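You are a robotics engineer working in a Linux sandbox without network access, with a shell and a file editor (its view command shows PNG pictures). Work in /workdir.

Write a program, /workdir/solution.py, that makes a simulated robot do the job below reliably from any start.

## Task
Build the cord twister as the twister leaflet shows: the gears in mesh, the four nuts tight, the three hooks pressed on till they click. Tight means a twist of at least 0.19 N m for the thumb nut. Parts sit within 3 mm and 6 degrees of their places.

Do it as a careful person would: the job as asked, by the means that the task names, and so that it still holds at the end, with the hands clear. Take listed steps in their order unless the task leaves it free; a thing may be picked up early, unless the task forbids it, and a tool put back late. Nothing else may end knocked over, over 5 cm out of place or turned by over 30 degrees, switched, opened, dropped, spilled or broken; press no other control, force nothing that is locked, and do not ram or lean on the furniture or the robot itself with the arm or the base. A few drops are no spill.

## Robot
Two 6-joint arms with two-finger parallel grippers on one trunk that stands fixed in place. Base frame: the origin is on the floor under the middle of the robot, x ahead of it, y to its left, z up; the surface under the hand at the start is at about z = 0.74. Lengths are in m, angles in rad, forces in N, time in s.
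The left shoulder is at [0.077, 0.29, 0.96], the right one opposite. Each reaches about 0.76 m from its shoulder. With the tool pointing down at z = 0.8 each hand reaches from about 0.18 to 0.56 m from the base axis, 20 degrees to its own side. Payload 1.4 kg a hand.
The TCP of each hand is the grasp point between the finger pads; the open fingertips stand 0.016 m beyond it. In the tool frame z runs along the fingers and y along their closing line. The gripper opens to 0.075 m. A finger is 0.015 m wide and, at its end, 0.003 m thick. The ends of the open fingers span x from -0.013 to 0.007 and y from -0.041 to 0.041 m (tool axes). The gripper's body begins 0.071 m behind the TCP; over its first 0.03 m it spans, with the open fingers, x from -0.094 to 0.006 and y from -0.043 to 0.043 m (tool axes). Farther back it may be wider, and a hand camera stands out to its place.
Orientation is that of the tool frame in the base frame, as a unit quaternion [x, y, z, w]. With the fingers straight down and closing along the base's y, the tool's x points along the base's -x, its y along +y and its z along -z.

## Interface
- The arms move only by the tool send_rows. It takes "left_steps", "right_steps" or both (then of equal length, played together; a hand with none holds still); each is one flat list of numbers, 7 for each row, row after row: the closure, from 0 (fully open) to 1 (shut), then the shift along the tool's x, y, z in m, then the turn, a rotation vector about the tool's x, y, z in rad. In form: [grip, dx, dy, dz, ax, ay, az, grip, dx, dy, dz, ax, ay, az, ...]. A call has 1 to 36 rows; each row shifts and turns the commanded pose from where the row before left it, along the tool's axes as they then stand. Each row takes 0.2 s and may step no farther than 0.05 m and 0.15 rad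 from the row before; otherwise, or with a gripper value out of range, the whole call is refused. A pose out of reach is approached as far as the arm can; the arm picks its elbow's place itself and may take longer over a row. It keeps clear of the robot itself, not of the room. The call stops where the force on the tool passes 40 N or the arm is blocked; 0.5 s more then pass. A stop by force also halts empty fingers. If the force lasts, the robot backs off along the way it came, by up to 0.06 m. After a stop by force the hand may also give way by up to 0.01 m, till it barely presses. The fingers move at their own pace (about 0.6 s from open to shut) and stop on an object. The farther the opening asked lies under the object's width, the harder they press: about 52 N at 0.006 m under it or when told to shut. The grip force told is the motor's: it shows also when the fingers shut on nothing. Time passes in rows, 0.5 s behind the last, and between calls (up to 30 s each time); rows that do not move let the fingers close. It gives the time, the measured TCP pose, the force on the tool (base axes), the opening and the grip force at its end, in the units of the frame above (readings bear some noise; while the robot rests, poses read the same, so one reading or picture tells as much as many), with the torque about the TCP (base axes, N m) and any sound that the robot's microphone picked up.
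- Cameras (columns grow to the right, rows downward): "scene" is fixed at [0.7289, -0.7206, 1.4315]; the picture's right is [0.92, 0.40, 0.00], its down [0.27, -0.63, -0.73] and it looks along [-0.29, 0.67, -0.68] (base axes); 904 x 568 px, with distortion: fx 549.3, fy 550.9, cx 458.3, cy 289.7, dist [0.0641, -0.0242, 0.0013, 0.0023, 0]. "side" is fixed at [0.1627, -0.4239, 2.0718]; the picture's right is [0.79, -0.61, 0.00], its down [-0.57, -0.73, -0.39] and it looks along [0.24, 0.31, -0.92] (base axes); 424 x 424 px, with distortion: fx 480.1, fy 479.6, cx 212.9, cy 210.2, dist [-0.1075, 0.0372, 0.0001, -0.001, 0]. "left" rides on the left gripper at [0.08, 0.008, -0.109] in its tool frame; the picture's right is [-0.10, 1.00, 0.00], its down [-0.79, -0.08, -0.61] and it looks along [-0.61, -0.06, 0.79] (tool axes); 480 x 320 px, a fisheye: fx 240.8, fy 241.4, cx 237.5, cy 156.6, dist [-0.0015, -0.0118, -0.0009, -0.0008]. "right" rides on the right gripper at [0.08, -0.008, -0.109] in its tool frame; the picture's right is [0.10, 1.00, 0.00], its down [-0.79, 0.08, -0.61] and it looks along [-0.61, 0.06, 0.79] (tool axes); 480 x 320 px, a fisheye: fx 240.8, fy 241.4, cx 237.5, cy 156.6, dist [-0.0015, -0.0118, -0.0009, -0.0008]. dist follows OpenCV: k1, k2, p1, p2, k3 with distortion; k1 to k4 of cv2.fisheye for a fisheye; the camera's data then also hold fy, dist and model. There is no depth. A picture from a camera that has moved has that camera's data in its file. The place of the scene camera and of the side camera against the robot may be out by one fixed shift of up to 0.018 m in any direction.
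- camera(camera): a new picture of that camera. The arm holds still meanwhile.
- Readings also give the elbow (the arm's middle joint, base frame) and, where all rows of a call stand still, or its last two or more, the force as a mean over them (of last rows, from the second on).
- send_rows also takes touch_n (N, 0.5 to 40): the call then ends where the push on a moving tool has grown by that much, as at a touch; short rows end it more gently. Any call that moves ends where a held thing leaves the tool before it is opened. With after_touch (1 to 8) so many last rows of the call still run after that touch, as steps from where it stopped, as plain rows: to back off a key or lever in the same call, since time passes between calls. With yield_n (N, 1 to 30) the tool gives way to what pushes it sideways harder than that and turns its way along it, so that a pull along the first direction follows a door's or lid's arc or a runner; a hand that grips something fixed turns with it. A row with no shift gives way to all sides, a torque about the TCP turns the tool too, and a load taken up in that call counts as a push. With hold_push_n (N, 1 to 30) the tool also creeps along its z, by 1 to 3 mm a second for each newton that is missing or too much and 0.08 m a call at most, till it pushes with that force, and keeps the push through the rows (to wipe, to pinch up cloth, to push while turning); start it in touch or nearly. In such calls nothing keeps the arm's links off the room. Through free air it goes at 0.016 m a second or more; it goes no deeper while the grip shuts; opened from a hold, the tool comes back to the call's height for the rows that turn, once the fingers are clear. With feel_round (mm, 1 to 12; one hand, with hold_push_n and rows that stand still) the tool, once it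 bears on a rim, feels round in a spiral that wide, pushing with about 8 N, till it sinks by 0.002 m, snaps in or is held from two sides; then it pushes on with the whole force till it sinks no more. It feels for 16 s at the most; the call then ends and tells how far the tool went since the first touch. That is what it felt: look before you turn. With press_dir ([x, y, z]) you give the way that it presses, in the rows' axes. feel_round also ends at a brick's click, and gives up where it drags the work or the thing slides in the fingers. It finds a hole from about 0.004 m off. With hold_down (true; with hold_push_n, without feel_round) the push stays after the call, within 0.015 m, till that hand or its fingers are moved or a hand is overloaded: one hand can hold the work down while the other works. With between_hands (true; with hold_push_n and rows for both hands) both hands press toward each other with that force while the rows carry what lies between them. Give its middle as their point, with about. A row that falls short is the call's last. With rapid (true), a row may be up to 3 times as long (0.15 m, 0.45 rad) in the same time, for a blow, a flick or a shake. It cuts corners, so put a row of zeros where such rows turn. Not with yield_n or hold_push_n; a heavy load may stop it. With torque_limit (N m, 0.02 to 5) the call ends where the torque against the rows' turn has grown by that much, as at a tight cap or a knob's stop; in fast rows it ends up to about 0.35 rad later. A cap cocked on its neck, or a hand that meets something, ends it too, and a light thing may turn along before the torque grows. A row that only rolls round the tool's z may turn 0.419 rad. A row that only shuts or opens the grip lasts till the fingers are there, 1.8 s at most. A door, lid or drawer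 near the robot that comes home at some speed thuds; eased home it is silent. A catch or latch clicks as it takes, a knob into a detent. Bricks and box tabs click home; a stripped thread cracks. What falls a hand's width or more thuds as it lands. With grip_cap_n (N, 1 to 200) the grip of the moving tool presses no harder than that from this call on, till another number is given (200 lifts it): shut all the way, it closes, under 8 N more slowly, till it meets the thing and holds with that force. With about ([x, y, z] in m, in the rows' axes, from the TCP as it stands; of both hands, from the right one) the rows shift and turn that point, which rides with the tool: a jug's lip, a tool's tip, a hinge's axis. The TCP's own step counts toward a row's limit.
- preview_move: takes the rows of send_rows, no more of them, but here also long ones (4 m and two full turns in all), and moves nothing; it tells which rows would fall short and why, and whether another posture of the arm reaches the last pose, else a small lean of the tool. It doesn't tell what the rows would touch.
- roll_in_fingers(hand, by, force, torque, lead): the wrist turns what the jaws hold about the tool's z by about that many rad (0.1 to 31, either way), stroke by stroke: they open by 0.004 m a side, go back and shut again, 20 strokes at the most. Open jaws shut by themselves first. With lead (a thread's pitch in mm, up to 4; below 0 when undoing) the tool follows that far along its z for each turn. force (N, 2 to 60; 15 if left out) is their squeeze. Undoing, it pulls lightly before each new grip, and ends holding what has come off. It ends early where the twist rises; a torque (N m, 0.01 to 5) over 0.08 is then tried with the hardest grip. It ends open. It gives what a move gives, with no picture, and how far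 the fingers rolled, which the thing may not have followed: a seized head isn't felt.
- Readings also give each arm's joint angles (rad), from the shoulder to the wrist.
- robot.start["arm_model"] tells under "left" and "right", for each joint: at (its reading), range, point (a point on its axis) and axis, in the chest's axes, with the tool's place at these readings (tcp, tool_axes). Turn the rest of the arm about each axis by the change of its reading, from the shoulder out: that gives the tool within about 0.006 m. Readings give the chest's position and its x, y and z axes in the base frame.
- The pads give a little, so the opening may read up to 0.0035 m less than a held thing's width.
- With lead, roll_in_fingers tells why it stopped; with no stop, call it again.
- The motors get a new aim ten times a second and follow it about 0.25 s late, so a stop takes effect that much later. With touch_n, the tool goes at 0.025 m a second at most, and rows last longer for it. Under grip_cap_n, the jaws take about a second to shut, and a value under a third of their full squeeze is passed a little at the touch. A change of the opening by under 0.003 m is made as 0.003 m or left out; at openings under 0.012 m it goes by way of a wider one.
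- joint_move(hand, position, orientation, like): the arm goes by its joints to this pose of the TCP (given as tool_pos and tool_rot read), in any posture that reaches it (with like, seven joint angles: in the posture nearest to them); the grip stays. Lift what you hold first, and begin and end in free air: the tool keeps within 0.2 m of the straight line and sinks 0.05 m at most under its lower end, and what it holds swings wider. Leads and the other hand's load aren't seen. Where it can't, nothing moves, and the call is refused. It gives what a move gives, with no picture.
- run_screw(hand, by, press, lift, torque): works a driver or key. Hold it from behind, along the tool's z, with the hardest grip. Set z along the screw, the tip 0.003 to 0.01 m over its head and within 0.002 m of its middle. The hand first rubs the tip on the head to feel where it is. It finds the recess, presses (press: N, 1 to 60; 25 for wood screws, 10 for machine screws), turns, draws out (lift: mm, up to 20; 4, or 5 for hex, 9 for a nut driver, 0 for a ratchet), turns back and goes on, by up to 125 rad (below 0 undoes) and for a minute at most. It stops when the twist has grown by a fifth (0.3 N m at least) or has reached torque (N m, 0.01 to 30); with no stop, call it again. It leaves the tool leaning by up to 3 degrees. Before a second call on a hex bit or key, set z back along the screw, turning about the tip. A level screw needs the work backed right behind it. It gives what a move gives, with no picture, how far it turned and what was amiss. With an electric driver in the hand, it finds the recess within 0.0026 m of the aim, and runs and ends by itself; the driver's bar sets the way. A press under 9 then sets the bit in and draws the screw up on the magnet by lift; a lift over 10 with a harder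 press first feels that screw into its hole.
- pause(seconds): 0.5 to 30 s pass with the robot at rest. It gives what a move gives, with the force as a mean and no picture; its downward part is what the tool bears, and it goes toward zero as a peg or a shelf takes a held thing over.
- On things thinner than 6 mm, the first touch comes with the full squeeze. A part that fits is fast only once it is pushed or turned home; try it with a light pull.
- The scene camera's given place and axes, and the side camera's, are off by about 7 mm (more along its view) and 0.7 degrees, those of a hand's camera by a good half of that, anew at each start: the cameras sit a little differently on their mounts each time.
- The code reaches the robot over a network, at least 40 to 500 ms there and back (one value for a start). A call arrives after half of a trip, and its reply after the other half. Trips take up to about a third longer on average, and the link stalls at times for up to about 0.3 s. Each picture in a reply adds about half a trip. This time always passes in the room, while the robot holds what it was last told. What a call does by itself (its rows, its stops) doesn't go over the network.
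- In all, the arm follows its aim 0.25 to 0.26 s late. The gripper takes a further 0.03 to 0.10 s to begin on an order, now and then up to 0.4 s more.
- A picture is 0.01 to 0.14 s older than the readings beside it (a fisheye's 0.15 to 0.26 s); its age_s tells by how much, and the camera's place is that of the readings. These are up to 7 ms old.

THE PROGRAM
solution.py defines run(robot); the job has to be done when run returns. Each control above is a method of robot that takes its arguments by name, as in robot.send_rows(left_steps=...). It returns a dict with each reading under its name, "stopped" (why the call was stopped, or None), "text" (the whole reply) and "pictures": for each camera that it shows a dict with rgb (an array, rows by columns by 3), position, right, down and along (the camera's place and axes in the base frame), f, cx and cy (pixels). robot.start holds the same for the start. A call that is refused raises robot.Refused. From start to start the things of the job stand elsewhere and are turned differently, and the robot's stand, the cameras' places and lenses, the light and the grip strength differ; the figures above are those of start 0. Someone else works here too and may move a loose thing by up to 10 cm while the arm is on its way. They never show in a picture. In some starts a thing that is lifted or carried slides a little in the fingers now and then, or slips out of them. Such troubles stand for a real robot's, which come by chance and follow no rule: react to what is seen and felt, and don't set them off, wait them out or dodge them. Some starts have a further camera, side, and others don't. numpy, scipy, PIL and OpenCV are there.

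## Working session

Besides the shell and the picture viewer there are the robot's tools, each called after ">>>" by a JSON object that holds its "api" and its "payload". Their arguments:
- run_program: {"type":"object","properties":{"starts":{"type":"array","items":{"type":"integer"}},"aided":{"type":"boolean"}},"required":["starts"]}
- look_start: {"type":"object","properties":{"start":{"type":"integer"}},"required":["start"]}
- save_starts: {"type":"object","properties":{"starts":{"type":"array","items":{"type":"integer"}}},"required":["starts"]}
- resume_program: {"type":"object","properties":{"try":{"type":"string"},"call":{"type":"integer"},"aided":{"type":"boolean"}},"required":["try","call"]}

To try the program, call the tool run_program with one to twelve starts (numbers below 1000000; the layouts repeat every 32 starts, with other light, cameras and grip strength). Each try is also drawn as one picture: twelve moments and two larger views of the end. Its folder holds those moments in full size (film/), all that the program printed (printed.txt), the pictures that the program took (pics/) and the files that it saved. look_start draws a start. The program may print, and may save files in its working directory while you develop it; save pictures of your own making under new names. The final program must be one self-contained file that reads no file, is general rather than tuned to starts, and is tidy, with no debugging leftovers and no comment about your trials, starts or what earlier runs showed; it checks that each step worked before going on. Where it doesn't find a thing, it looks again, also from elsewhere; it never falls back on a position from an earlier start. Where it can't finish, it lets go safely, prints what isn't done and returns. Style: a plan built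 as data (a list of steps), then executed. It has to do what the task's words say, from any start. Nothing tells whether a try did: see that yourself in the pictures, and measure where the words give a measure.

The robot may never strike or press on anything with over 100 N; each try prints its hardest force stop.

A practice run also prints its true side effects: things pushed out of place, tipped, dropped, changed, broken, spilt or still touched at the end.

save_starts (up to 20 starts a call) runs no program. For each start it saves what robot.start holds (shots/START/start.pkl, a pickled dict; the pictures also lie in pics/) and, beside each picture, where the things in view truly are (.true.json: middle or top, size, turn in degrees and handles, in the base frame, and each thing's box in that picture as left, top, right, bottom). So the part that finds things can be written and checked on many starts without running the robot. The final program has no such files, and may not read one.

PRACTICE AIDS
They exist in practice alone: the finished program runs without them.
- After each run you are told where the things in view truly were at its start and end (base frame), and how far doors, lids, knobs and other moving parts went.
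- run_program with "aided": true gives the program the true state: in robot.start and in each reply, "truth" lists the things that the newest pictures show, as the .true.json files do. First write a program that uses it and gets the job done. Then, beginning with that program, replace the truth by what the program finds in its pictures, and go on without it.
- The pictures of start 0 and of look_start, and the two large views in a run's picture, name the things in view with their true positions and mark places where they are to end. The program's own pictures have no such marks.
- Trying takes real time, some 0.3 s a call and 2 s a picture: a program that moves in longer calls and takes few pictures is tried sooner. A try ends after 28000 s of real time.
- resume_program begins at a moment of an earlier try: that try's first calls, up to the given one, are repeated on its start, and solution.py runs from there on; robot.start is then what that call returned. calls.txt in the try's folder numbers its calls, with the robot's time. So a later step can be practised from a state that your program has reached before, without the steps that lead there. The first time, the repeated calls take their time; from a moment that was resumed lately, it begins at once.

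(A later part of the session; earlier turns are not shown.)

```bash
cd /workdir; cat src/e_vision.py src/f_hand.py
```

```text
# ---------------------------------------------------------------- pictures

# How many pixels white spreads into black in a picture.
BLOOM = 0.7


class Shot:
    """One picture with its lens, the camera's pose and the bodies of the hand that took it."""

    def __init__(self, picture):
        self.rgb = np.asarray(picture["rgb"])
        self.focal = np.array([picture["f"], picture.get("fy", picture["f"])], float)
        self.centre = np.array([picture["cx"], picture["cy"]], float)
        self.lens = np.array(picture.get("dist", np.zeros(5)), float)
        self.fisheye = picture.get("model") == "fisheye"
        axes = np.array([picture["right"], picture["down"], picture["along"]], float).T
        self.told = pose(Rotation.from_matrix(axes).as_matrix(), picture["position"])
        self.frame, self.blockers = self.told, []
        self.prepare()

    def prepare(self):
        self.image = cv2.GaussianBlur(self.rgb.astype(np.float32), (0, 0), 0.7)
        across, down = (cv2.Sobel(self.image, cv2.CV_32F, *order, scale=1 / 8) for order in ((1, 0), (0, 1)))
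        xx, xy, yy = (across * across).sum(2), (across * down).sum(2), (down * down).sum(2)
        self.grain = np.sqrt(np.median(xx + yy))
        self.slant = np.dstack([xx - yy, 2 * xy]) / (xx + yy + (3 + 2 * self.grain) ** 2)[..., None]

    @property
    def eye(self):
        return self.frame[:3, 3]

    def from_tool(self):
        """The same shot in the axes of the tool that took it."""
        shot = copy.copy(self)
        shot.frame, shot.blockers = inverse(self.tool) @ self.frame, [Body(self.blockers[0].shape, pose())]
        return shot

    def pixels(self, points):
        local = (np.asarray(points) - self.eye) @ self.frame[:3, :3]
        x, y, z = np.moveaxis(local, -1, 0)
        k = self.lens
        if self.fisheye:
            radius = np.hypot(x, y) + 1e-12
            angle = np.arctan2(radius, z)
            square = np.minimum(angle * angle, 2)
            gain = angle * (1 + square * (k[0] + square * (k[1] + square * (k[2] + square * k[3])))) / radius
            return np.stack([x * gain, y * gain], -1) * self.focal + self.centre
        x, y = x / np.maximum(z, 1e-3), y / np.maximum(z, 1e-3)
        square = np.minimum(x * x + y * y, 1.5)
        gain = 1 + square * (k[0] + square * (k[1] + square * k[4]))
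        return np.stack([x * gain + 2 * k[2] * x * y + k[3] * (square + 2 * x * x),
                         y * gain + 2 * k[3] * x * y + k[2] * (square + 2 * y * y)], -1) * self.focal + self.centre

    def rays(self, pixels):
        matrix = np.array([[self.focal[0], 0, self.centre[0]], [0, self.focal[1], self.centre[1]], [0, 0, 1]])
        straighten = cv2.fisheye.undistortPoints if self.fisheye else cv2.undistortPoints
        flat = straighten(np.array(pixels, float).reshape(-1, 1, 2), matrix, self.lens).reshape(-1, 2)
        return unit(np.c_[flat, np.ones(len(flat))]) @ self.frame[:3, :3].T

    def on_level(self, pixels, z):
        rays = self.rays(pixels)
        return self.eye + rays * ((z - self.eye[2]) / np.minimum(rays[:, 2], -0.02))[:, None]

    def shows(self, points, others=(), grown=-0.2 * MM):
        """Which points are inside the picture and behind neither the hand nor the other bodies."""
        pixels = self.pixels(points)
        seen = ((pixels > 3) & (pixels < np.array(self.rgb.shape[1::-1]) - 4)).all(1)
        if self.fisheye:
            seen &= np.linalg.norm((pixels - self.centre) / self.focal, axis=1) < 1
        for body, margin in [(b, 1.5 * MM) for b in self.blockers] + [(b, grown) for b in others]:
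            if seen.any():
                rays, centre = points[seen] - self.eye, body.middle - self.eye
                along = np.clip(rays @ centre / (rays * rays).sum(1), 0, 1)
                near = np.linalg.norm(along[:, None] * rays - centre, axis=1) < body.shape.radius + 2 * abs(margin)
                if near.any():
                    near = np.flatnonzero(seen)[near]
                    seen[near] = ~body.hides(self.eye, points[near], grown=margin)
        return seen

    def sample(self, pixels, image=None, smooth=cv2.INTER_LINEAR):
        image = self.image if image is None else image
        pixels = np.asarray(pixels, np.float32)
        flat = pixels.reshape(-1, 1, 2) if pixels.ndim < 3 else pixels
        values = cv2.remap(image, flat, None, smooth, borderMode=cv2.BORDER_REPLICATE)
        return values.reshape(pixels.shape[:-1] + image.shape[2:])

    def outline(self, body, others=()):
        """The body's visible edge points, their pixels and edge normals, and the share in view."""
        eye = apply(inverse(body.frame), self.eye)
        local, directions = body.shape.edges(eye)
        facing = ~body.shape.hides(eye, local)
        local, directions = local[facing], directions[facing]
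        seen = self.shows(apply(body.frame, local), others)
        local, directions = local[seen], directions[seen]
        pixels = self.pixels(apply(body.frame, local))
        along = unit(self.pixels(apply(body.frame, local + 1e-4 * directions)) - pixels)
        return local, pixels, np.c_[-along[:, 1], along[:, 0]], seen.mean()

    def agreement(self, pixels, normals):
        """Per edge point, from 1 on an edge that runs the right way to -1 on one that runs across."""
        double = np.c_[normals[:, 0] ** 2 - normals[:, 1] ** 2, 2 * normals[:, 0] * normals[:, 1]]
        return (self.sample(pixels, self.slant) * double).sum(-1)

    def nearest_edges(self, pixels, normals, sigma):
        """Offsets to the likeliest edge along each normal, and how much each one counts."""
        steps = np.arange(-np.ceil(2.5 * sigma) - 0.5, np.ceil(2.5 * sigma) + 0.51, 0.5)
        lines = pixels[:, None] + steps[:, None] * normals[:, None]
        along = np.c_[normals[:, 1], -normals[:, 0]][:, None]
        colour = sum(self.sample(lines + k * along, smooth=cv2.INTER_CUBIC) for k in (-1, 0, 1)) / 3
        slope, steps = np.linalg.norm(colour[:, 2:] - colour[:, :-2], axis=2), steps[1:-1]
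        peak = (slope[:, 1:-1] >= slope[:, :-2]) & (slope[:, 1:-1] > slope[:, 2:])
        score = peak * np.minimum(slope[:, 1:-1], 25) * np.exp(-0.5 * (steps[1:-1] / sigma) ** 2)
        row, best = np.arange(len(pixels)), score.argmax(1) + 1
        before, top, after = slope[row, best - 1], slope[row, best], slope[row, best + 1]
        offsets = steps[best] + np.clip(0.25 * (before - after) / np.minimum(before - 2 * top + after, -1e-6), -1, 1)
        behind, ahead = (colour[row, np.clip(best + 1 + k, 0, len(steps) + 1)].mean(1) + 5 for k in (-3, 3))
        offsets = offsets + BLOOM * (ahead - behind) / (ahead + behind)
        return offsets, (score.max(1) > 0) * np.clip((top - 1 - self.grain) / 8, 0, 1)

    def hits(self, pixels, normals):
        """Per edge point, how well it lies on an edge of the picture (0 to 1)."""
        offsets, weights = self.nearest_edges(pixels, normals, 1.0)
        straight = self.agreement(pixels + offsets[:, None] * normals, normals)
        return weights * np.exp(-(offsets / 1.1) ** 2) * np.clip(straight * 2, 0, 1)

    def support(self, body, others):
        """How well the points of the body's outline lie on edges, what each of them counts, and the share in view."""
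        _, pixels, normals, share = self.outline(body, others)
        if len(pixels) < 8:
            return np.zeros(1), np.full(1, 1e-9), 0.0
        _, cell, crowd = np.unique(np.round(pixels / 3) @ [1, 1000], return_inverse=True, return_counts=True)
        return self.hits(pixels, normals), 1 / crowd[cell], share

    def match(self, body, others=()):
        """How well the body's outline lies on edges of the picture (0 to 1), and the share in view."""
        hits, weights, share = self.support(body, others)
        return float(np.average(hits, weights=weights)), share

    def evidence(self, body, others=()):
        """How much of the body's outline the picture confirms, less a little for the rest."""
        hits, weights, _ = self.support(body, others)
        return float((hits - 0.15) @ weights)

    def slide(self, body, others=()):
        """The body's frame, moved across the line of sight within its doubt to where it fits best, and that fit."""
        _, pixels, normals, _ = self.outline(body, others)
        if len(pixels) < 8:
            return body.frame, 0.0
        middle = body.middle
        _, gain = jacobian(lambda step: self.pixels(middle + step), np.zeros(3))
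        blur = gain @ body.doubt[:3, :3] @ gain.T + 0.01 * np.eye(2)
        reach = np.minimum(np.ceil(3 * np.sqrt(np.diag(blur) + 1)), 30)
        thin = slice(None, None, 1 + len(pixels) // 120)
        best = np.zeros(2)
        for xs, ys in ([np.arange(-r, r + 1, 2.0) for r in reach], [(-1, 0, 1)] * 2):
            shifts = best + np.stack(grid(xs, ys), -1)
            score = self.agreement(pixels[thin] + shifts[:, None], normals[thin]).mean(1)
            score -= 0.012 * (shifts @ np.linalg.inv(blur + np.eye(2)) * shifts).sum(1)
            best = shifts[score.argmax()]
        return shifted(body.frame, body.doubt[:3, :3] @ gain.T @ np.linalg.solve(blur, best)), float(score.max())


def fit(body, shots, others=(), start=None, sigmas=(2.5, 1.8, 1.3, 1.0, 1.0), noise=1.2):
    """The body's pose and doubt after matching its edges in the shots, weighed against what was known."""
    moved = Body(body.shape, body.frame if start is None else start)
    known = np.linalg.inv(body.doubt)
    normal = known
    for sigma in sigmas:
        found = []
        for shot in shots:
            local, pixels, normals, _ = shot.outline(moved, others)
            if len(local) >= 8:
                offsets, weights = shot.nearest_edges(pixels, normals, sigma)
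                targets = pixels + offsets[:, None] * normals
                weights = weights * np.clip(0.3 + 1.5 * shot.agreement(targets, normals), 0.05, 1)
                found.append((shot, local, normals, targets, weights))
        for _ in range(2):
            normal, pull = known, known @ difference(moved.frame, body.frame)
            for shot, local, normals, targets, weights in found:
                points = apply(moved.frame, local)
                miss, slope = jacobian(lambda s: ((shot.pixels(points + s) - targets) * normals).sum(1), np.zeros(3))
                slope = np.c_[slope, np.cross(points - moved.frame[:3, 3], slope)]
                weights = weights / (1 + (miss / (0.5 * sigma)) ** 2) / noise ** 2
                normal, pull = normal + slope.T @ (weights[:, None] * slope), pull + slope.T @ (weights * miss)
            moved.frame = nudged(moved.frame, -np.linalg.solve(normal, pull))
    moved.doubt = np.linalg.inv(normal)
    return moved


def track(body, shot, others=()):
    """Follows a body into a new shot. Gives the body, how well it matches, and the share in view."""
    tries = [fit(body, [shot], others, start) for start in (body.frame, shot.slide(body, others)[0])]
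    scores = [shot.match(found, others) for found in tries]
    best = int(scores[1][0] > scores[0][0] + 0.02)
    return tries[best], *scores[best]


# ---------------------------------------------------------------- hand

FINGER_BACK = np.array([(-7.2, 0, 16), (-17.7, 0, 5), (-27.2, 0, -10), (-36.6, 0, -25), (-46.9, 0, -40)])
FINGER_OUTSIDE = np.array([(6.3, 2.3, 16), (6.8, 4.2, 3), (6.7, 6.6, -10), (8.4, 9.4, -22), (8.6, 14.7, -35),
                           (9.0, 20.3, -50)])
# Cross sections of a finger: z, then from and to in x, then its thickness.
FINGER_CUTS = np.array([(16, -7, 6.5, 3), (3, -17, 7, 4.8), (-10, -27, 7, 7.2), (-22, -35, 8, 10), (-40, -49, 9, 18),
                        (-55, -72, 9, 25), (-71, -94, 9, 27)])
OPENING = 75 * MM
# Under load the links bend on by this share of what the joints give, which the readings do not show.
FLEX = 0.1
# The springs of the joints, in N m per rad.
SPRINGS = np.array([200, 550, 200, 12, 12, 12.0])


def hand_shape(width):
    """Fingers and palm, as they block the hand camera's view."""
    hulls = [box((-94, -46, -105), (9, 46, -66))]
    for side, (a, b) in itertools.product((1, -1), ((0, 2), (2, 3), (3, 6))):
        hulls.append([(x, side * (width / MM / 2 + y), z) for z, back, front, thick in FINGER_CUTS[[a, b]]
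                      for x in (back, front) for y in (0.6, thick)])
    return Shape(hulls=hulls)


@functools.lru_cache(maxsize=64)
def hand_balls(width):
    """Balls (x, y, z, radius) that fill the fingers, the palm and the wrist."""
    balls = []
    for z in (14.5, 11, 7, 3, -2, -7, -13, -20, -28, -38, -49, -61):
        back, front, thick = (np.interp(-z, -FINGER_CUTS[:, 0], FINGER_CUTS[:, k]) for k in (1, 2, 3))
        radius = thick / 2
        count = int(np.ceil((front - back - thick) / max(3.5, 1.3 * radius))) + 1
        balls += [(x, side * (width / MM / 2 + radius), z, radius)
                  for x in np.linspace(back + radius, front - radius, count) for side in (1, -1)]
    balls += [(x, y, -78, 17) for x in np.linspace(-80, -16, 4) for y in np.linspace(-34, 34, 5)]
    balls += [(-4, y, z, 10) for y in np.linspace(-36, 36, 9) for z in (-69, -86)]
    balls += [(-44, 0, z, 36) for z in (-120, -150, -180)] + [(-44, 0, -225, 48), (-95, 0, -168, 40)]
    return np.array(balls) * MM


def camera_balls(camera):
    """Balls that fill the hand camera and its rod."""
    lens = camera[:3, 3] / MM
    housing = lens - 4 * camera[:3, 2]
    balls = [(*(housing + camera[:3, :3] @ corner), 8) for corner in box((-6, -6, -6), (6, 6, 6))]
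    balls += [(*(lens + share * (np.array([-44, 0, -112]) - lens)), 6) for share in np.linspace(0.12, 0.75, 9)]
    return np.array(balls) * MM


class Hand:
    """Moves one arm. Its public poses are true ones; the motors' readings differ by the joint offsets."""

    def __init__(self, robot, side):
        start = robot.start
        self.robot, self.side = robot, side
        self.arm = Arm(start["arm_model"][side], np.array(start["chest position"]))
        self.told_mount = inverse(self.arm.start) @ Shot(start["pictures"][side]).told
        self.mount, self.offsets, self.stand = self.told_mount, np.zeros(6), np.zeros(3)
        self.command = self.arm.start
        self.gap, self.load, self.part, self.exit = OPENING, None, None, None
        self.tried, self.clicked = [], False
        self.note(start)

    def note(self, reply):
        self.reply = reply
        self.reading = pose(Rotation.from_quat(reply[self.side + "_tool_rot"]).as_matrix(),
                            reply[self.side + "_tool_pos"])
        self.width = reply[self.side + "_grip_width"]
        self.clicked |= "snap" in reply["text"]
        self.force, self.torque = (np.array(reply[self.side + name]) for name in ("_contact_force", "_ft_torque"))

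    def true(self, reading):
        return self.frame_at(self.arm.joints(reading))

    def joints(self, frame):
        return self.arm.joints(shifted(frame, -self.stand)) - self.offsets

    def frame_at(self, joints):
        return shifted(self.arm.forward(joints + self.offsets), self.stand)

    def margin(self, frame):
        return self.arm.margin(self.joints(frame))

    def balls(self, width, load=None):
        """Balls that fill the hand and the load, a body in the tool's axes."""
        balls = np.vstack([hand_balls(width), camera_balls(self.mount)])
        if load is None:
            return balls
        skin = apply(load.frame, np.vstack([load.shape.bulk.skin, load.shape.marks[::8, :3]]))
        return np.vstack([balls, np.c_[skin, np.zeros(len(skin))]])

    def staleness(self, frames):
        """A cost for poses like those at which something has gone wrong before."""
        cost = np.zeros(len(frames))
        for old in self.tried:
            apart = np.linalg.norm(frames[:, :3, 3] - old[:3, 3], axis=1) / (30 * MM)
            askew = np.linalg.norm(frames[:, :3, :3] - old[:3, :3], axis=(1, 2)) / 0.7
            cost += 3 * np.clip(1 - np.maximum(apart, askew) ** 2, 0, 1)
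        return cost

    def within_reach(self, frame):
        return self.frame_at(np.clip(self.joints(frame), self.arm.low, self.arm.high))

    @property
    def frame(self):
        joints = self.arm.joints(self.reading)
        return self.frame_at(joints + FLEX * (joints - self.arm.joints(self.command)))

    @property
    def aim(self):
        return self.true(self.command)

    def rows(self, frames, gaps, stride, twist):
        """Rows that take the command through the frames, none longer than stride or twist."""
        rows, command = [], self.command
        joints = np.clip(self.joints(np.array(frames)), self.arm.low, self.arm.high)
        for target, gap in zip(self.arm.forward(joints), gaps):
            step = difference(target, command)
            count = int(np.ceil(max(np.linalg.norm(step[:3]) / stride, np.linalg.norm(step[3:]) / twist, 1e-9)))
            for _ in range(count):
                local = command[:3, :3].T @ step.reshape(2, 3).T / count
                command = nudged(command, step / count)
                rows.append(([float(np.clip(1 - gap / OPENING, 0, 1)), *local.T.ravel().tolist()], command))
        return rows

    def play(self, frames, gaps=None, rest=0, stride=0.045, twist=0.14, **options):
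        """Commands the frames in turn and rests for some rows. Gives why it stopped early, if it did."""
        frames = list(frames) + [frames[-1]] * rest
        gaps = list(np.broadcast_to(self.gap if gaps is None else gaps, len(frames) - rest))
        rows = self.rows(frames, gaps + gaps[-1:] * rest, stride, twist)
        for first in range(0, len(rows), 36):
            chunk = rows[first:first + 36]
            reply = self.robot.send_rows(**{self.side + "_steps": [x for row, _ in chunk for x in row]}, **options)
            self.note(reply)
            self.command, self.gap = chunk[-1][1], (1 - chunk[-1][0][0]) * OPENING
            if reply["stopped"] or "out of reach" in reply["text"]:
                self.command = self.reading
                return reply["stopped"] or "out of reach"
        return None

    def go(self, frames, rest=0, **options):
        """Moves through free air."""
        stopped = self.play(frames, rest=rest, **options)
        if stopped:
            raise Trouble(f"the {self.side} hand was stopped: {stopped}")

    def settle(self, target, within=0.5 * MM, tries=4):
        """Corrects for the joints' friction till the hand is at the target."""
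        for _ in range(tries):
            miss = difference(target, self.frame)
            if np.linalg.norm(miss[:3]) < within and np.linalg.norm(miss[3:]) < 12 * within:
                break
            self.go([nudged(self.aim, 0.75 * miss)], rest=2)

    def anchor(self):
        """Makes the command known, by a move of the joints to the nearest pose with some reach to spare."""
        goal = self.arm.forward(np.clip(self.arm.joints(self.reading), self.arm.low + 0.05, self.arm.high - 0.05))
        like = np.maximum(self.reply[self.side + "_joint angles"], [-9, -9, -9, self.arm.low[2] + 0.1, -9, -9, -9])
        self.note(self.robot.joint_move(hand=self.side, position=goal[:3, 3].tolist(), like=like.tolist(),
                                        orientation=Rotation.from_matrix(goal[:3, :3]).as_quat().tolist()))
        self.command = goal

    def lower(self, bottom, step=2.5 * MM, line=None):
        """Lowers the hand down to the height bottom, and tells whether it was held up before.

        While the hand is above the pose line, its load is steered to pass where that pose has it.
        """
        free = None
        while self.frame[2, 3] > bottom:
            before, aim = self.frame[2, 3], shifted(self.aim, -step * UP)
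            if free is not None and line is not None and before > line[2, 3]:
                load = self.load.frame
                gains = [0.7, 0.7, 0, 0, 0, 0.6 * (self.load.shape.radius > 60 * MM)]
                aim = nudged(aim @ load, gains * difference(line @ load, self.frame @ load)) @ inverse(load)
            self.go([aim], rest=2, stride=5 * MM)
            state = np.array([self.frame[2, 3] - self.aim[2, 3], self.force[2]])
            free = state if free is None else free
            lag, push = state - free
            if lag > 5 * MM or push > 4 or (lag > 2 * MM and push > 1.5 and before - self.frame[2, 3] < 0.4 * step):
                return True
        return False

    def press(self, pushes, floor):
        """Presses the load down with these forces in turn, keeping it upright, till it clicks or gets to the floor."""
        start = self.frame
        origin = (start @ self.load.frame)[:3, 3]
        for push in pushes:
            if self.clicked or self.frame[2, 3] < floor:
                break
            mouth, joints = (self.frame @ self.load.frame)[:3, 3], self.joints(self.frame)
            lack = push * UP + 1000 * (mouth - origin) * [1, 1, 0] - self.force
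            _, slope = jacobian(lambda step: (self.frame_at(joints + step) @ self.load.frame)[:3, 3], np.zeros(6))
            aim = self.frame_at(self.joints(self.aim) - slope.T @ (lack * [0.6, 0.6, 0.8]) / SPRINGS)
            aim = swung(aim, mouth, 0.7 * difference(start, self.frame)[3:])
            if self.play([aim], rest=2, stride=0.01, twist=0.04):
                break
        self.ease()

    def ease(self):
        """Stops pressing."""
        self.go([self.frame], rest=2, stride=0.01, twist=0.04)

    def withdraw(self):
        """Goes straight back to where the hand last was in free air."""
        if self.exit is not None:
            self.go([self.exit], rest=3, stride=8 * MM, twist=0.05)
            self.exit = None

    def set_gap(self, gap, **options):
        self.go([self.aim], gaps=gap, **options)

    def look(self):
        shot = Shot(self.robot.camera(camera=self.side)["pictures"][self.side])
        shot.hand, shot.width, shot.reading = self, self.width, shot.told @ inverse(self.told_mount)
        self.place_shot(shot)
        return shot

    def place_shot(self, shot):
        shot.tool = self.true(shot.reading)
        shot.frame = shot.tool @ self.mount
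        shot.blockers = [Body(hand_shape(shot.width), shot.tool)]


def find_mount(hand, shots):
    """The camera's true place on the hand, and its doubt, from the outline of the dark fingers."""
    def outline(shot, mount):
        shot.frame = mount
        marks, inward = [], []
        for side in (1, -1):
            for line, way in ((FINGER_BACK, side), (FINGER_OUTSIDE, -side)):
                if line is FINGER_OUTSIDE or shot.width > 30 * MM:
                    marks.append(path_marks((line + (0, shot.width / MM / 2 + 0.6, 0)) * (1, side, 1), 2.5))
                    inward += [way] * len(marks[-1])
        points, directions = np.vstack(marks)[:, :3] * MM, np.vstack(marks)[:, 3:]
        pixels = shot.pixels(points)
        along = unit(shot.pixels(points + 1e-4 * directions) - pixels)
        normals = np.c_[-along[:, 1], along[:, 0]]
        return points, pixels, normals * (np.sign(normals[:, 0]) * inward)[:, None]

    def darkening(shot, pixels, normals, half):
        return (shot.sample(pixels - half * normals) - shot.sample(pixels + half * normals)).mean(-1)

    shifts = np.stack(grid(np.arange(-24, 25.0), np.arange(-24, 25.0)), -1)
    score = 0
    for shot in shots:
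        _, pixels, normals = outline(shot, hand.told_mount)
        score = score + darkening(shot, pixels + shifts[:, None], normals, 3).clip(-30, 30).mean(1)
    sideways = -shifts[score.argmax()] / shots[0].focal * np.linalg.norm(hand.told_mount[:3, 3])
    mount = shifted(hand.told_mount, hand.told_mount[:3, :2] @ sideways)
    known = np.linalg.inv(spread(4 * MM, 0.35 * DEG))
    for sigma in (5, 4, 3, 2, 1.5, 1, 1):
        normal, pull = known, known @ difference(mount, hand.told_mount)
        for shot in shots:
            points, pixels, normals = outline(shot, mount)
            steps = np.arange(-2 * sigma, 2 * sigma + 0.01, 0.1)
            contrast = darkening(shot, pixels + steps[:, None, None] * normals, normals, 0.8)
            best = (contrast * np.exp(-0.1 * (steps / sigma) ** 2)[:, None]).argmax(0)
            targets = pixels + steps[best, None] * normals

            def misses(step):
                shot.frame = nudged(mount, step)
                return ((shot.pixels(points) - targets) * normals).sum(1)

            miss, slope = jacobian(misses, np.zeros(6))
            weights = np.clip(contrast.max(0) / 12 - 0.2, 0, 1) / (1 + (miss / (0.6 * sigma)) ** 2) / len(shots)
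            normal, pull = normal + slope.T @ (weights[:, None] * slope), pull + slope.T @ (weights * miss)
        mount = nudged(mount, -np.linalg.solve(normal, pull))
    return mount, np.linalg.inv(normal)
```

```bash
cd /workdir; cat src/g_space.py src/h_calibrate.py src/i_grasp.py
```

```text
# ---------------------------------------------------------------- free space

def between(start, goal, count):
    return nudged(start, np.linspace(0, 1, count + 1)[:, None] * difference(goal, start))


def lengths(path, place, spin):
    """The lengths of a path's pieces, in units of place metres or spin radians, whichever is more."""
    steps = difference(path[1:], path[:-1])
    return np.maximum(np.linalg.norm(steps[:, :3], axis=1) / place, np.linalg.norm(steps[:, 3:], axis=1) / spin)


def clearance(balls, frames, bodies):
    """For each frame, the least gap between the balls that ride on it and the bodies."""
    points = apply(frames, balls[:, :3])
    low, high = points.min((0, 1)), points.max((0, 1))
    least = np.full(len(frames), 0.05)
    for body in bodies:
        if np.linalg.norm(body.middle - np.clip(body.middle, low, high)) < body.shape.radius + 0.1:
            near = body.distance(frames[:, :3, 3], 0.35) < 0.35
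            gaps = body.distance(points[near], 0.1) - balls[:, 3]
            least[near] = np.minimum(least[near], gaps.min(1, initial=1))
    return least


def route(hand, start, goal, bodies, least_level, room=20 * MM):
    """Waypoints from start to goal that keep the hand and its load off the bodies; None if there are none."""
    balls = hand.balls(max(hand.gap, hand.width), hand.load)

    def allowed(frames):
        return np.clip(hand.joints(frames), hand.arm.low, hand.arm.high)

    def raised(frames, level):
        lift = np.maximum(level - lowest_point(balls, frames), 0)
        return hand.frame_at(allowed(shifted(frames, np.outer(lift, UP))))

    short = np.linalg.norm(goal[:2, 3] - start[:2, 3]) < 40 * MM
    options = []
    for level in [0] * int(short) + list(np.arange(least_level, 0.97, 0.025)):
        first, last = allowed(raised(np.array([start, goal]), level))
        middle = raised(hand.frame_at(np.linspace(first, last, 3 + int(abs(last - first).max() / 0.025))), level)
        rise, sink = (between(a, b, 1 + int(lengths(np.array([a, b]), 8 * MM, 0.04)[0]))
                      for a, b in ((start, middle[0]), (middle[-1], goal)))
        path = np.concatenate([rise[:-1], middle, sink[1:]])
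        gaps = clearance(balls, path, bodies)
        way = np.r_[0, np.cumsum(lengths(path, 1, 10))]
        lack = np.minimum(room, np.minimum(gaps[0] + 0.1 * way, gaps[-1] + 0.1 * (way[-1] - way))) - gaps
        if lack.max() < 2 * MM:
            return paced(path, gaps)
        if gaps[len(rise) - 1:].min() > min(gaps[-1], 4 * MM) - 2 * MM:
            options.append((lack[len(rise) - 1:].max() + 0.02 * level, path, gaps))
    return paced(*min(options, key=lambda option: option[0])[1:]) if options else None


def paced(path, gaps):
    """Waypoints along the path, one for each row: the closer to something, the slower."""
    beats = np.r_[0, np.cumsum(lengths(path, np.clip(gaps[1:], 0.012, 0.043), 0.135))]
    at = np.interp(np.linspace(0, beats[-1], 2 + int(beats[-1])), beats, np.arange(len(path)))[1:]
    piece = np.minimum(at.astype(int), len(path) - 2)
    return nudged(path[piece], (at - piece)[:, None] * difference(path[piece + 1], path[piece]))


def viewpoints(hand, target, distances, rolls=(-80, -40, 0, 40, 80), sides=(0,)):
    """Reachable tool poses that put the target in the camera's view, with the lines of sight and their lengths."""
    sway, tilt, roll, lean, side, distance = grid(*map(np.radians, (range(-60, 61, 15), range(-20, 61, 10), rolls,
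                                                                   (14, 21), sides)), distances)
    axes = tool_axes(heading(target - hand.arm.root) + sway, tilt) @ about("z", roll)
    sights = (axes @ unit(np.c_[-np.tan(lean), np.tan(side), np.ones(len(lean))])[..., None])[..., 0]
    frames = pose(axes, target - distance[:, None] * sights - axes @ hand.mount[:3, 3])
    reached = hand.margin(frames) > 0.08
    return frames[reached], sights[reached], distance[reached]


def view_costs(sights, distances, elevation):
    return distances / 0.07 + abs(np.arcsin(-sights[:, 2]) - elevation) / (14 * DEG)


def lowest_point(balls, frames):
    return (frames[:, 2, 3:] + frames[:, 2, :3] @ balls[:, :3].T - balls[:, 3]).min(1)

# ---------------------------------------------------------------- calibration

def find_base(shot):
    """The base as this shot alone places it, found by its brown bushes on green; None if it is not seen."""
    red, green, blue = np.moveaxis(shot.image, -1, 0)
    brown = ((red - green) / (red + green + blue + 20) > 0.05) & (red > 1.3 * blue)
    plate = (green > 1.08 * red) & (green > 0.92 * blue)
    count, labels, stats, centres = cv2.connectedComponentsWithStats(brown.astype(np.uint8))
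    spots = []
    for k in range(1, count):
        if 12 < stats[k, 4] < 1500:
            inner, outer = (cv2.dilate(np.uint8(labels == k), np.ones((n, n), np.uint8)) for n in (5, 9))
            if plate[outer > inner].mean() > 0.4:
                spots.append(centres[k])
    if len(spots) < 4:
        return None
    spots = shot.on_level(spots, PLATE_LEVEL + 8 * MM)
    found = []
    for centre in spots:
        arms = spots[np.argsort(np.linalg.norm(spots - centre, axis=1))[1:4]] - centre
        star = np.mean(np.exp(3j * heading(arms)))
        if abs(star) > 0.8 and np.all(abs(np.linalg.norm(arms, axis=1) - SHAFT_CIRCLE * MM) < 10 * MM):
            for yaw in np.angle(star) / 3 + np.radians([0, 120, 240]):
                guess = pose(about("z", yaw), [*centre[:2], PLATE_LEVEL])
                rough = Body(BASE, guess, spread(10 * MM, 3 * DEG))
                body = fit(rough, [shot], sigmas=(5, 4, 3, 2, 1.5, 1, 1))
                found.append((shot.match(body)[0], body))
    score, body = max(found, key=lambda entry: entry[0], default=(0, None))
    return body if score > 0.3 else None


def calibrate(hands, views, base):
    """Finds the joint offsets, the camera mounts and the base's pose that agree with all views of the base.

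    views holds, for each hand, pairs of a shot and the base's pose and doubt as that shot placed it.
    """
    mounts = [find_mount(hand, [shot for shot, _ in seen]) for hand, seen in zip(hands, views)]
    records = []
    for hand, seen in zip(hands, views):
        for shot, body in seen:
            hand.place_shot(shot)
            doubt = body.doubt + spread(0.5 * MM, 0.12 * DEG)
            records.append((hand, hand.arm.joints(shot.reading), inverse(shot.frame) @ body.frame,
                            np.linalg.cholesky(np.linalg.inv(doubt)).T))

    def adopt(x):
        for hand, (mount, _), own in zip(hands, mounts, x[4:].reshape(2, 15)):
            hand.offsets, hand.stand, hand.mount = own[:6], own[6:9], nudged(mount, own[9:])
        return nudged(base.frame, [*x[:3], 0, 0, x[3]])

    def view_misses(x):
        frame = adopt(x)
        return np.array([weight @ difference(hand.frame_at(joints) @ hand.mount @ seen, frame)
                         for hand, joints, seen, weight in records])

    arm_doubt = np.diag(np.r_[np.radians([0.6, 0.8, 0.8, 2.5, 2.5, 2.5]), 8 * MM, 2 * MM, 1 * MM] ** 2)
    known = np.linalg.inv(block_diag(np.diag(np.r_[0.1, 0.1, 0.3 * MM, 1] ** 2),
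                                     arm_doubt, mounts[0][1], arm_doubt, mounts[1][1]))
    x = np.zeros(len(known))
    for scale in (100, 30, 10, 5, 4, 4):
        misses, slopes = jacobian(view_misses, x)
        weights = 1 / (1 + (misses ** 2).sum(1) / scale ** 2)
        x = x - np.linalg.solve(known + np.einsum("v,vij,vik->jk", weights, slopes, slopes),
                                known @ x + np.einsum("v,vij,vi->j", weights, slopes, misses))
    return Body(BASE, adopt(x), spread(0.7 * MM, 0.15 * DEG)), np.linalg.norm(view_misses(x), axis=1)


def consensus(bases):
    """The upright pose that most sightings of the base agree on."""
    frames = np.array([body.frame for body in bases])
    yaws = heading(frames[:, :3, 0])
    yaw = yaws[abs(wrap(yaws[:, None] - yaws)).sum(1).argmin()]
    alike = abs(wrap(yaws - yaw)) < 10 * DEG
    place = [*np.median(frames[alike, :2, 3], 0), PLATE_LEVEL]
    return Body(BASE, pose(about("z", yaw + np.median(wrap(yaws[alike] - yaw))), place))

# ---------------------------------------------------------------- grasps

SPARE_GAP = 10 * MM
FLIPPED = about("x", np.pi)


def pad_contact(points):
    """Which points (x, y, z in the tool's axes) lie between the finger pads."""
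    x, z = points[..., 0] / MM, points[..., 2] / MM
    return (z < 15.5) & (z > -14) & (x < 6) & (x > np.interp(-z, -FINGER_CUTS[:, 0], FINGER_CUTS[:, 1]) + 1)


class Kind:
    """A kind of part, of which the kit has count.

    It shows on the chart's layer colour, at the height over the bench. holds are the round sections (bottom, top,
    diameter) that the fingers may pinch. tilts are those at which it lies on a flat top, leans those at which it may
    lean on an edge. rests maps the tilts at which it may be let go to the tilts at which it then lies. teeth is how
    often its outline repeats in a turn, 0 if it is round. meshes tells that its turn matters, and flips that both
    ends are alike.
    """

    def __init__(self, name, count, shape, colour, height, holds, tilts, leans=(), rests=(), teeth=0, meshes=False,
                 flips=False):
        self.name, self.count, self.shape, self.colour, self.height = name, count, shape, colour, height * MM
        self.tilts, self.leans, self.rests = tilts, leans, dict(rests)
        self.teeth, self.meshes, self.flips = teeth, meshes, flips
        self.core = np.mean(holds[0][:2]) * MM * UP
        tables = [self.pinches(*np.array(hold) * MM) for hold in holds]
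        self.grasps, self.widths, self.flaws = (np.concatenate(column) for column in zip(*tables))

    def pinches(self, bottom, top, width):
        """Tool poses in the part's axes that close along its y, with their widths and what each lacks in hold."""
        pads = np.array([(-4, 0, 0), (-2, 0, 5), (0, 0, 9), (0, 0, 12.5)]) * MM
        heights = np.linspace(bottom + 2 * MM, top - 2 * MM, 2 + int((top - bottom) / (7 * MM)))
        tilt, pad, height = grid(np.radians(np.arange(-180, 180, 5)), np.arange(len(pads)), heights)
        axes = tool_axes(0, tilt)
        grasps = pose(axes, np.outer(height, UP) - (axes @ pads[pad][..., None])[..., 0])
        line = apply(inverse(grasps), np.outer(np.arange(bottom + 0.25 * MM, top, 0.5 * MM), UP))
        errors = 1.5 * MM * np.array([(1, 0, 0), (-1, 0, 0), (0, 0, 1), (0, 0, -1)])
        contact = np.min([pad_contact(line + error).sum(1) for error in errors], 0) * 0.5 * MM
        free = clearance(hand_balls(width + 4 * MM), grasps, [Body(self.shape, pose())])
        good = (contact > 1.9 * MM) & (free > 1.5 * MM)
        ahead = np.min([clearance(hand_balls(width + SPARE_GAP), shifted(grasps, 3 * MM * grasps[:, :3, :3] @ error),
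                                  [Body(self.shape, pose())]) for error in unit(errors[:3])], 0)
        flaws = (1.5 * np.clip(1 - contact / (10 * MM), 0, 1) ** 2 + 0.5 * (pad == 3) + 0.1 * (pad == 2)
                 + 0.4 * np.clip(1 - ahead / (2 * MM), 0, 1))
        return grasps[good], np.full(good.sum(), width), flaws[good]


class Stances:
    """The ways in which the hands can hold a part at any of the given frames, each with a cost.

    The costs first count reach and height alone; check adds the nearness of obstacles.
    """

    def __init__(self, hands, kind, frames, grasps, widths):
        self.hands, self.kind, self.frames = hands, kind, frames
        rise = frames[:, 2, :3] @ grasps[:, :3, :3].transpose(2, 1, 0)
        at, grasp = np.nonzero((rise[2] < -0.15) & (rise[0] < 0.7) & (abs(rise[1]) < 0.55))
        floors = np.minimum(apply(frames, kind.shape.skin)[..., 2].min(1), MAT_LEVEL).clip(TABLE_LEVEL)
        columns = []
        for k, hand in enumerate(hands):
            balls = hand.balls(20 * MM)
            balls = balls[ConvexHull(balls[:, :3]).vertices]
            for piece in np.array_split(np.arange(len(at)), 1 + len(at) // 20000):
                tools = frames[at[piece]] @ grasps[grasp[piece]]
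                margin = hand.margin(tools)
                heights = tools[:, 2, 3:] + tools[:, 2, :3] @ balls[:, :3].T - balls[:, 3]
                room = np.minimum(heights.min(1) - TABLE_LEVEL, heights[:, balls[:, 2] > 0].min(1) - floors[at[piece]])
                good = (margin > 0.02) & (room > LEAST_ROOM)
                tools, piece = tools[good], piece[good]
                cost = (np.clip(1 - margin[good] / 0.4, 0, 1) ** 2 + 0.6 * (1 + tools[:, 2, 2])
                        + 2 * abs(tools[:, 2, 1]) + 0.05 * abs(hand.joints(tools)[:, 5]) + hand.staleness(tools))
                columns.append((np.full(len(piece), k), at[piece], grasp[piece], tools, cost, crowding(room[good])))
        self.hand, self.at, self.grasp, self.tools, self.plain, crowded = map(np.concatenate, zip(*columns))
        self.widths, self.cost = widths[self.grasp], self.plain + crowded
        self.checked, self.ways = np.zeros(len(self.cost), bool), np.tile(UP, (len(self.cost), 1))

    def check(self, chosen, obstacles):
        """Finds the way in and out of the chosen stances, straight up or along the fingers, and their true costs."""
        own = [Body(self.kind.shape, pose())]
        for k, width in set(zip(self.hand[chosen], self.widths[chosen])):
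            these = chosen[(self.hand[chosen] == k) & (self.widths[chosen] == width)]
            hand, tools = self.hands[k], self.tools[these]
            balls, bodies = hand.balls(width + SPARE_GAP), obstacles(hand)
            to_part = inverse(self.frames[self.at[these]])

            def scrapes(ways):
                return np.any([clearance(balls, to_part @ shifted(tools, s * MM * ways), own) < 1.5 * MM
                               for s in (6, 14, 24)], 0)

            ways = np.where(scrapes(UP)[:, None], -tools[:, :3, 2], UP)
            path = [tools, shifted(tools, 15 * MM * UP), shifted(tools, HOVER * ways)]
            room = np.min([clearance(balls, frames, bodies) - extra * MM for frames, extra in zip(path, (0, 1, 3))], 0)
            blocked = (room < LEAST_ROOM) | scrapes(ways) | (hand.margin(path[2]) < 0.01)
            self.cost[these] = np.where(blocked, np.inf, self.plain[these] + crowding(room))
            self.checked[these], self.ways[these] = True, ways


HOVER, LEAST_ROOM = 35 * MM, 1.5 * MM


def crowding(room):
    return 2 * np.clip(1 - room / (6 * MM), 0, 1) ** 2


def spins(frame, start=0.0):
    return frame @ pose(about("z", start + np.radians(np.arange(0, 360, 10))))


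def laid_on(shape, axes, spot):
    """The frame with these axes in which the shape stands on the spot."""
    middle, lowest = axes @ shape.middle, (shape.skin @ axes[2]).min()
    return pose(axes, spot - [middle[0], middle[1], lowest])


def resting_frames(kind, spot):
    """Frames in which the part may be let go on the spot, and a label of the pose that each one ends in."""
    frames, labels = [], []
    for (tilt, rest), sign, yaw in itertools.product(kind.rests.items(), (1, -1), range(0, 360, 20)):
        if tilt or sign > 0:
            frames.append(laid_on(kind.shape, about("z", yaw * DEG) @ about("y", sign * tilt * DEG), spot))
            labels.append((*spot, rest, (yaw + 90 - 90 * sign) % 360 if rest % 180 else 0))
    return frames, labels


class Move:
    """One pick and put: the hand, its pose and way out at either end, and the part's frame at the far end."""

    def __init__(self, part, stances, pick, put, final, cost):
        self.hand, self.width = stances.hands[stances.hand[pick]], stances.widths[pick]
        self.pick, self.put, self.final, self.cost = stances.tools[pick], stances.tools[put], final, cost
        self.pick_way, self.put_way = stances.ways[pick], stances.ways[put]
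        self.goal = self.put @ inverse(self.pick) @ part.frame


def plan_move(hands, part, goals, spots, obstacles):
    """The first move of the cheapest chain that takes the part to a goal, setting it down on spots if need be.

    goals are pairs of a frame and a cost. The search runs over poses of the part and grasps, linked by stances.
    """
    kind, axes = part.kind, part.frame[:3, :3]
    level = np.arctan2(-axes[2, 1], -axes[2, 0]) if abs(axes[2, 2]) < 0.99 else 0.0
    ends = [(frame, cost) for frame, cost in goals] + [(flipped(f, kind), cost) for f, cost in goals if kind.flips]
    frames = [spins(frame, level) for frame in [part.frame] + [frame for frame, _ in ends]]
    extra = np.repeat([0] + [cost for _, cost in ends], 36)
    places = [0] * 36 + [1] * 36 * len(ends)
    phases = list(np.arange(len(places)) % (36 // np.gcd(36, kind.teeth))) if kind.meshes else [0] * len(places)
    names = {}
    for spot in spots:
        resting, labels = resting_frames(kind, spot)
        frames.append(np.array(resting).reshape(-1, 4, 4))
        places += [names.setdefault(label, 2 + len(names)) for label in labels]
    stances = Stances(hands, kind, np.concatenate(frames), kind.grasps, kind.widths)
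    padding = np.zeros(len(places) - len(extra), int)
    place, extra, phase = (np.r_[column, padding][stances.at] for column in (places, extra, phases))
    _, grasp = np.unique((phase * 2 + stances.hand) * len(kind.grasps) + stances.grasp, return_inverse=True)
    flaws = kind.flaws[stances.grasp]

    def least(index, values):
        found = np.full(max(len(names) + 2, index.max(initial=0) + 1), np.inf)
        np.minimum.at(found, index, values)
        return found

    def spread_from(source, leave, arrive):
        """Least costs from the source pose to each stance's pose and grasp."""
        at_pose = np.where(np.arange(len(names) + 2) == source, 0, np.inf)
        for _ in range(3 if spots else 1):
            in_hand = least(grasp, at_pose[place] + leave)
            at_pose = np.minimum(at_pose, least(place, in_hand[grasp] + arrive))
        return at_pose[place], in_hand[grasp]

    for _ in range(200):
        picks = np.where(place == 1, np.inf, stances.cost + flaws + 3 * (place > 1))
        puts = np.where(place == 0, np.inf, stances.cost + extra)
        before_pick, before_put = spread_from(0, picks, puts)
        after_put, after_pick = spread_from(1, puts, picks)
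        through = np.minimum(before_pick + picks + after_pick, before_put + puts + after_put)
        best = through.min(initial=np.inf)
        if np.isinf(best):
            return None
        if np.all(stances.checked[through < best + 1e-6]):
            pick = np.where(place == 0, picks + after_pick, np.inf).argmin()
            put = np.where(grasp == grasp[pick], puts + after_put, np.inf).argmin()
            return Move(part, stances, pick, put, place[put] == 1, best)
        waiting = np.flatnonzero(~stances.checked & np.isfinite(through))
        stances.check(waiting[np.argsort(through[waiting])[:150]], obstacles)
    return None


def flipped(frame, kind):
    return frame @ pose(FLIPPED, 2 * kind.shape.middle[2] * UP)


DRIVE = Kind("drive gear", 1, DRIVE_GEAR, "red", 30, [(43.2, 54.5, 15.8), (54.5, 68, 7.4), (34, 43.2, 53.5)],
             (0, 54, 133), (40, 68, 106, 120), {54: 54, 40: 54, 70: 54}, teeth=20)
PINION = Kind("small gear", 3, SMALL_GEAR, "detail", 16, [(20.8, 32.2, 15.8), (32.2, 50, 7.4)],
              (0, 39, 115), (25, 55, 98, 128), {39: 39, 55: 39}, teeth=12, meshes=True)
SLEEVE = Kind("spacer", 4, SPACER, "dark", 14, [(0, 35.5, 15.8)],
              (0, 90), (74,), {0: 0, 90: 90, 180: 180}, flips=True)
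THUMB_NUT = Kind("thumb nut", 4, NUT, "yellow", 8, [(6, 14, 24.8)],
                 (0, 46, 90, 180), (14, 30, 60, 75, 110, 135, 160), {0: 0, 12: 0, 50: 50, 65: 50, 90: 90, 100: 90})
STRAND_HOOK = Kind("hook", 3, HOOK, "detail", 8, [(0, 17, 17.4)],
                   (0, 90), (55, 73, 107), {0: 0, 12: 0, 90: 90}, teeth=1)
LID = Kind("cover", 1, COVER, "yellow", 12, [(4, 22.5, 21.6)], (0,), rests={0: 0}, teeth=1, meshes=True)
KINDS = (LID, DRIVE, PINION, THUMB_NUT, SLEEVE, STRAND_HOOK)


class Part(Body):
    """A part of the kit. seat is where it has been fitted, and unsure tells that it may have moved."""

    def __init__(self, kind, frame, doubt):
        super().__init__(kind.shape, frame, doubt)
        self.kind, self.seat, self.unsure = kind, None, False
```

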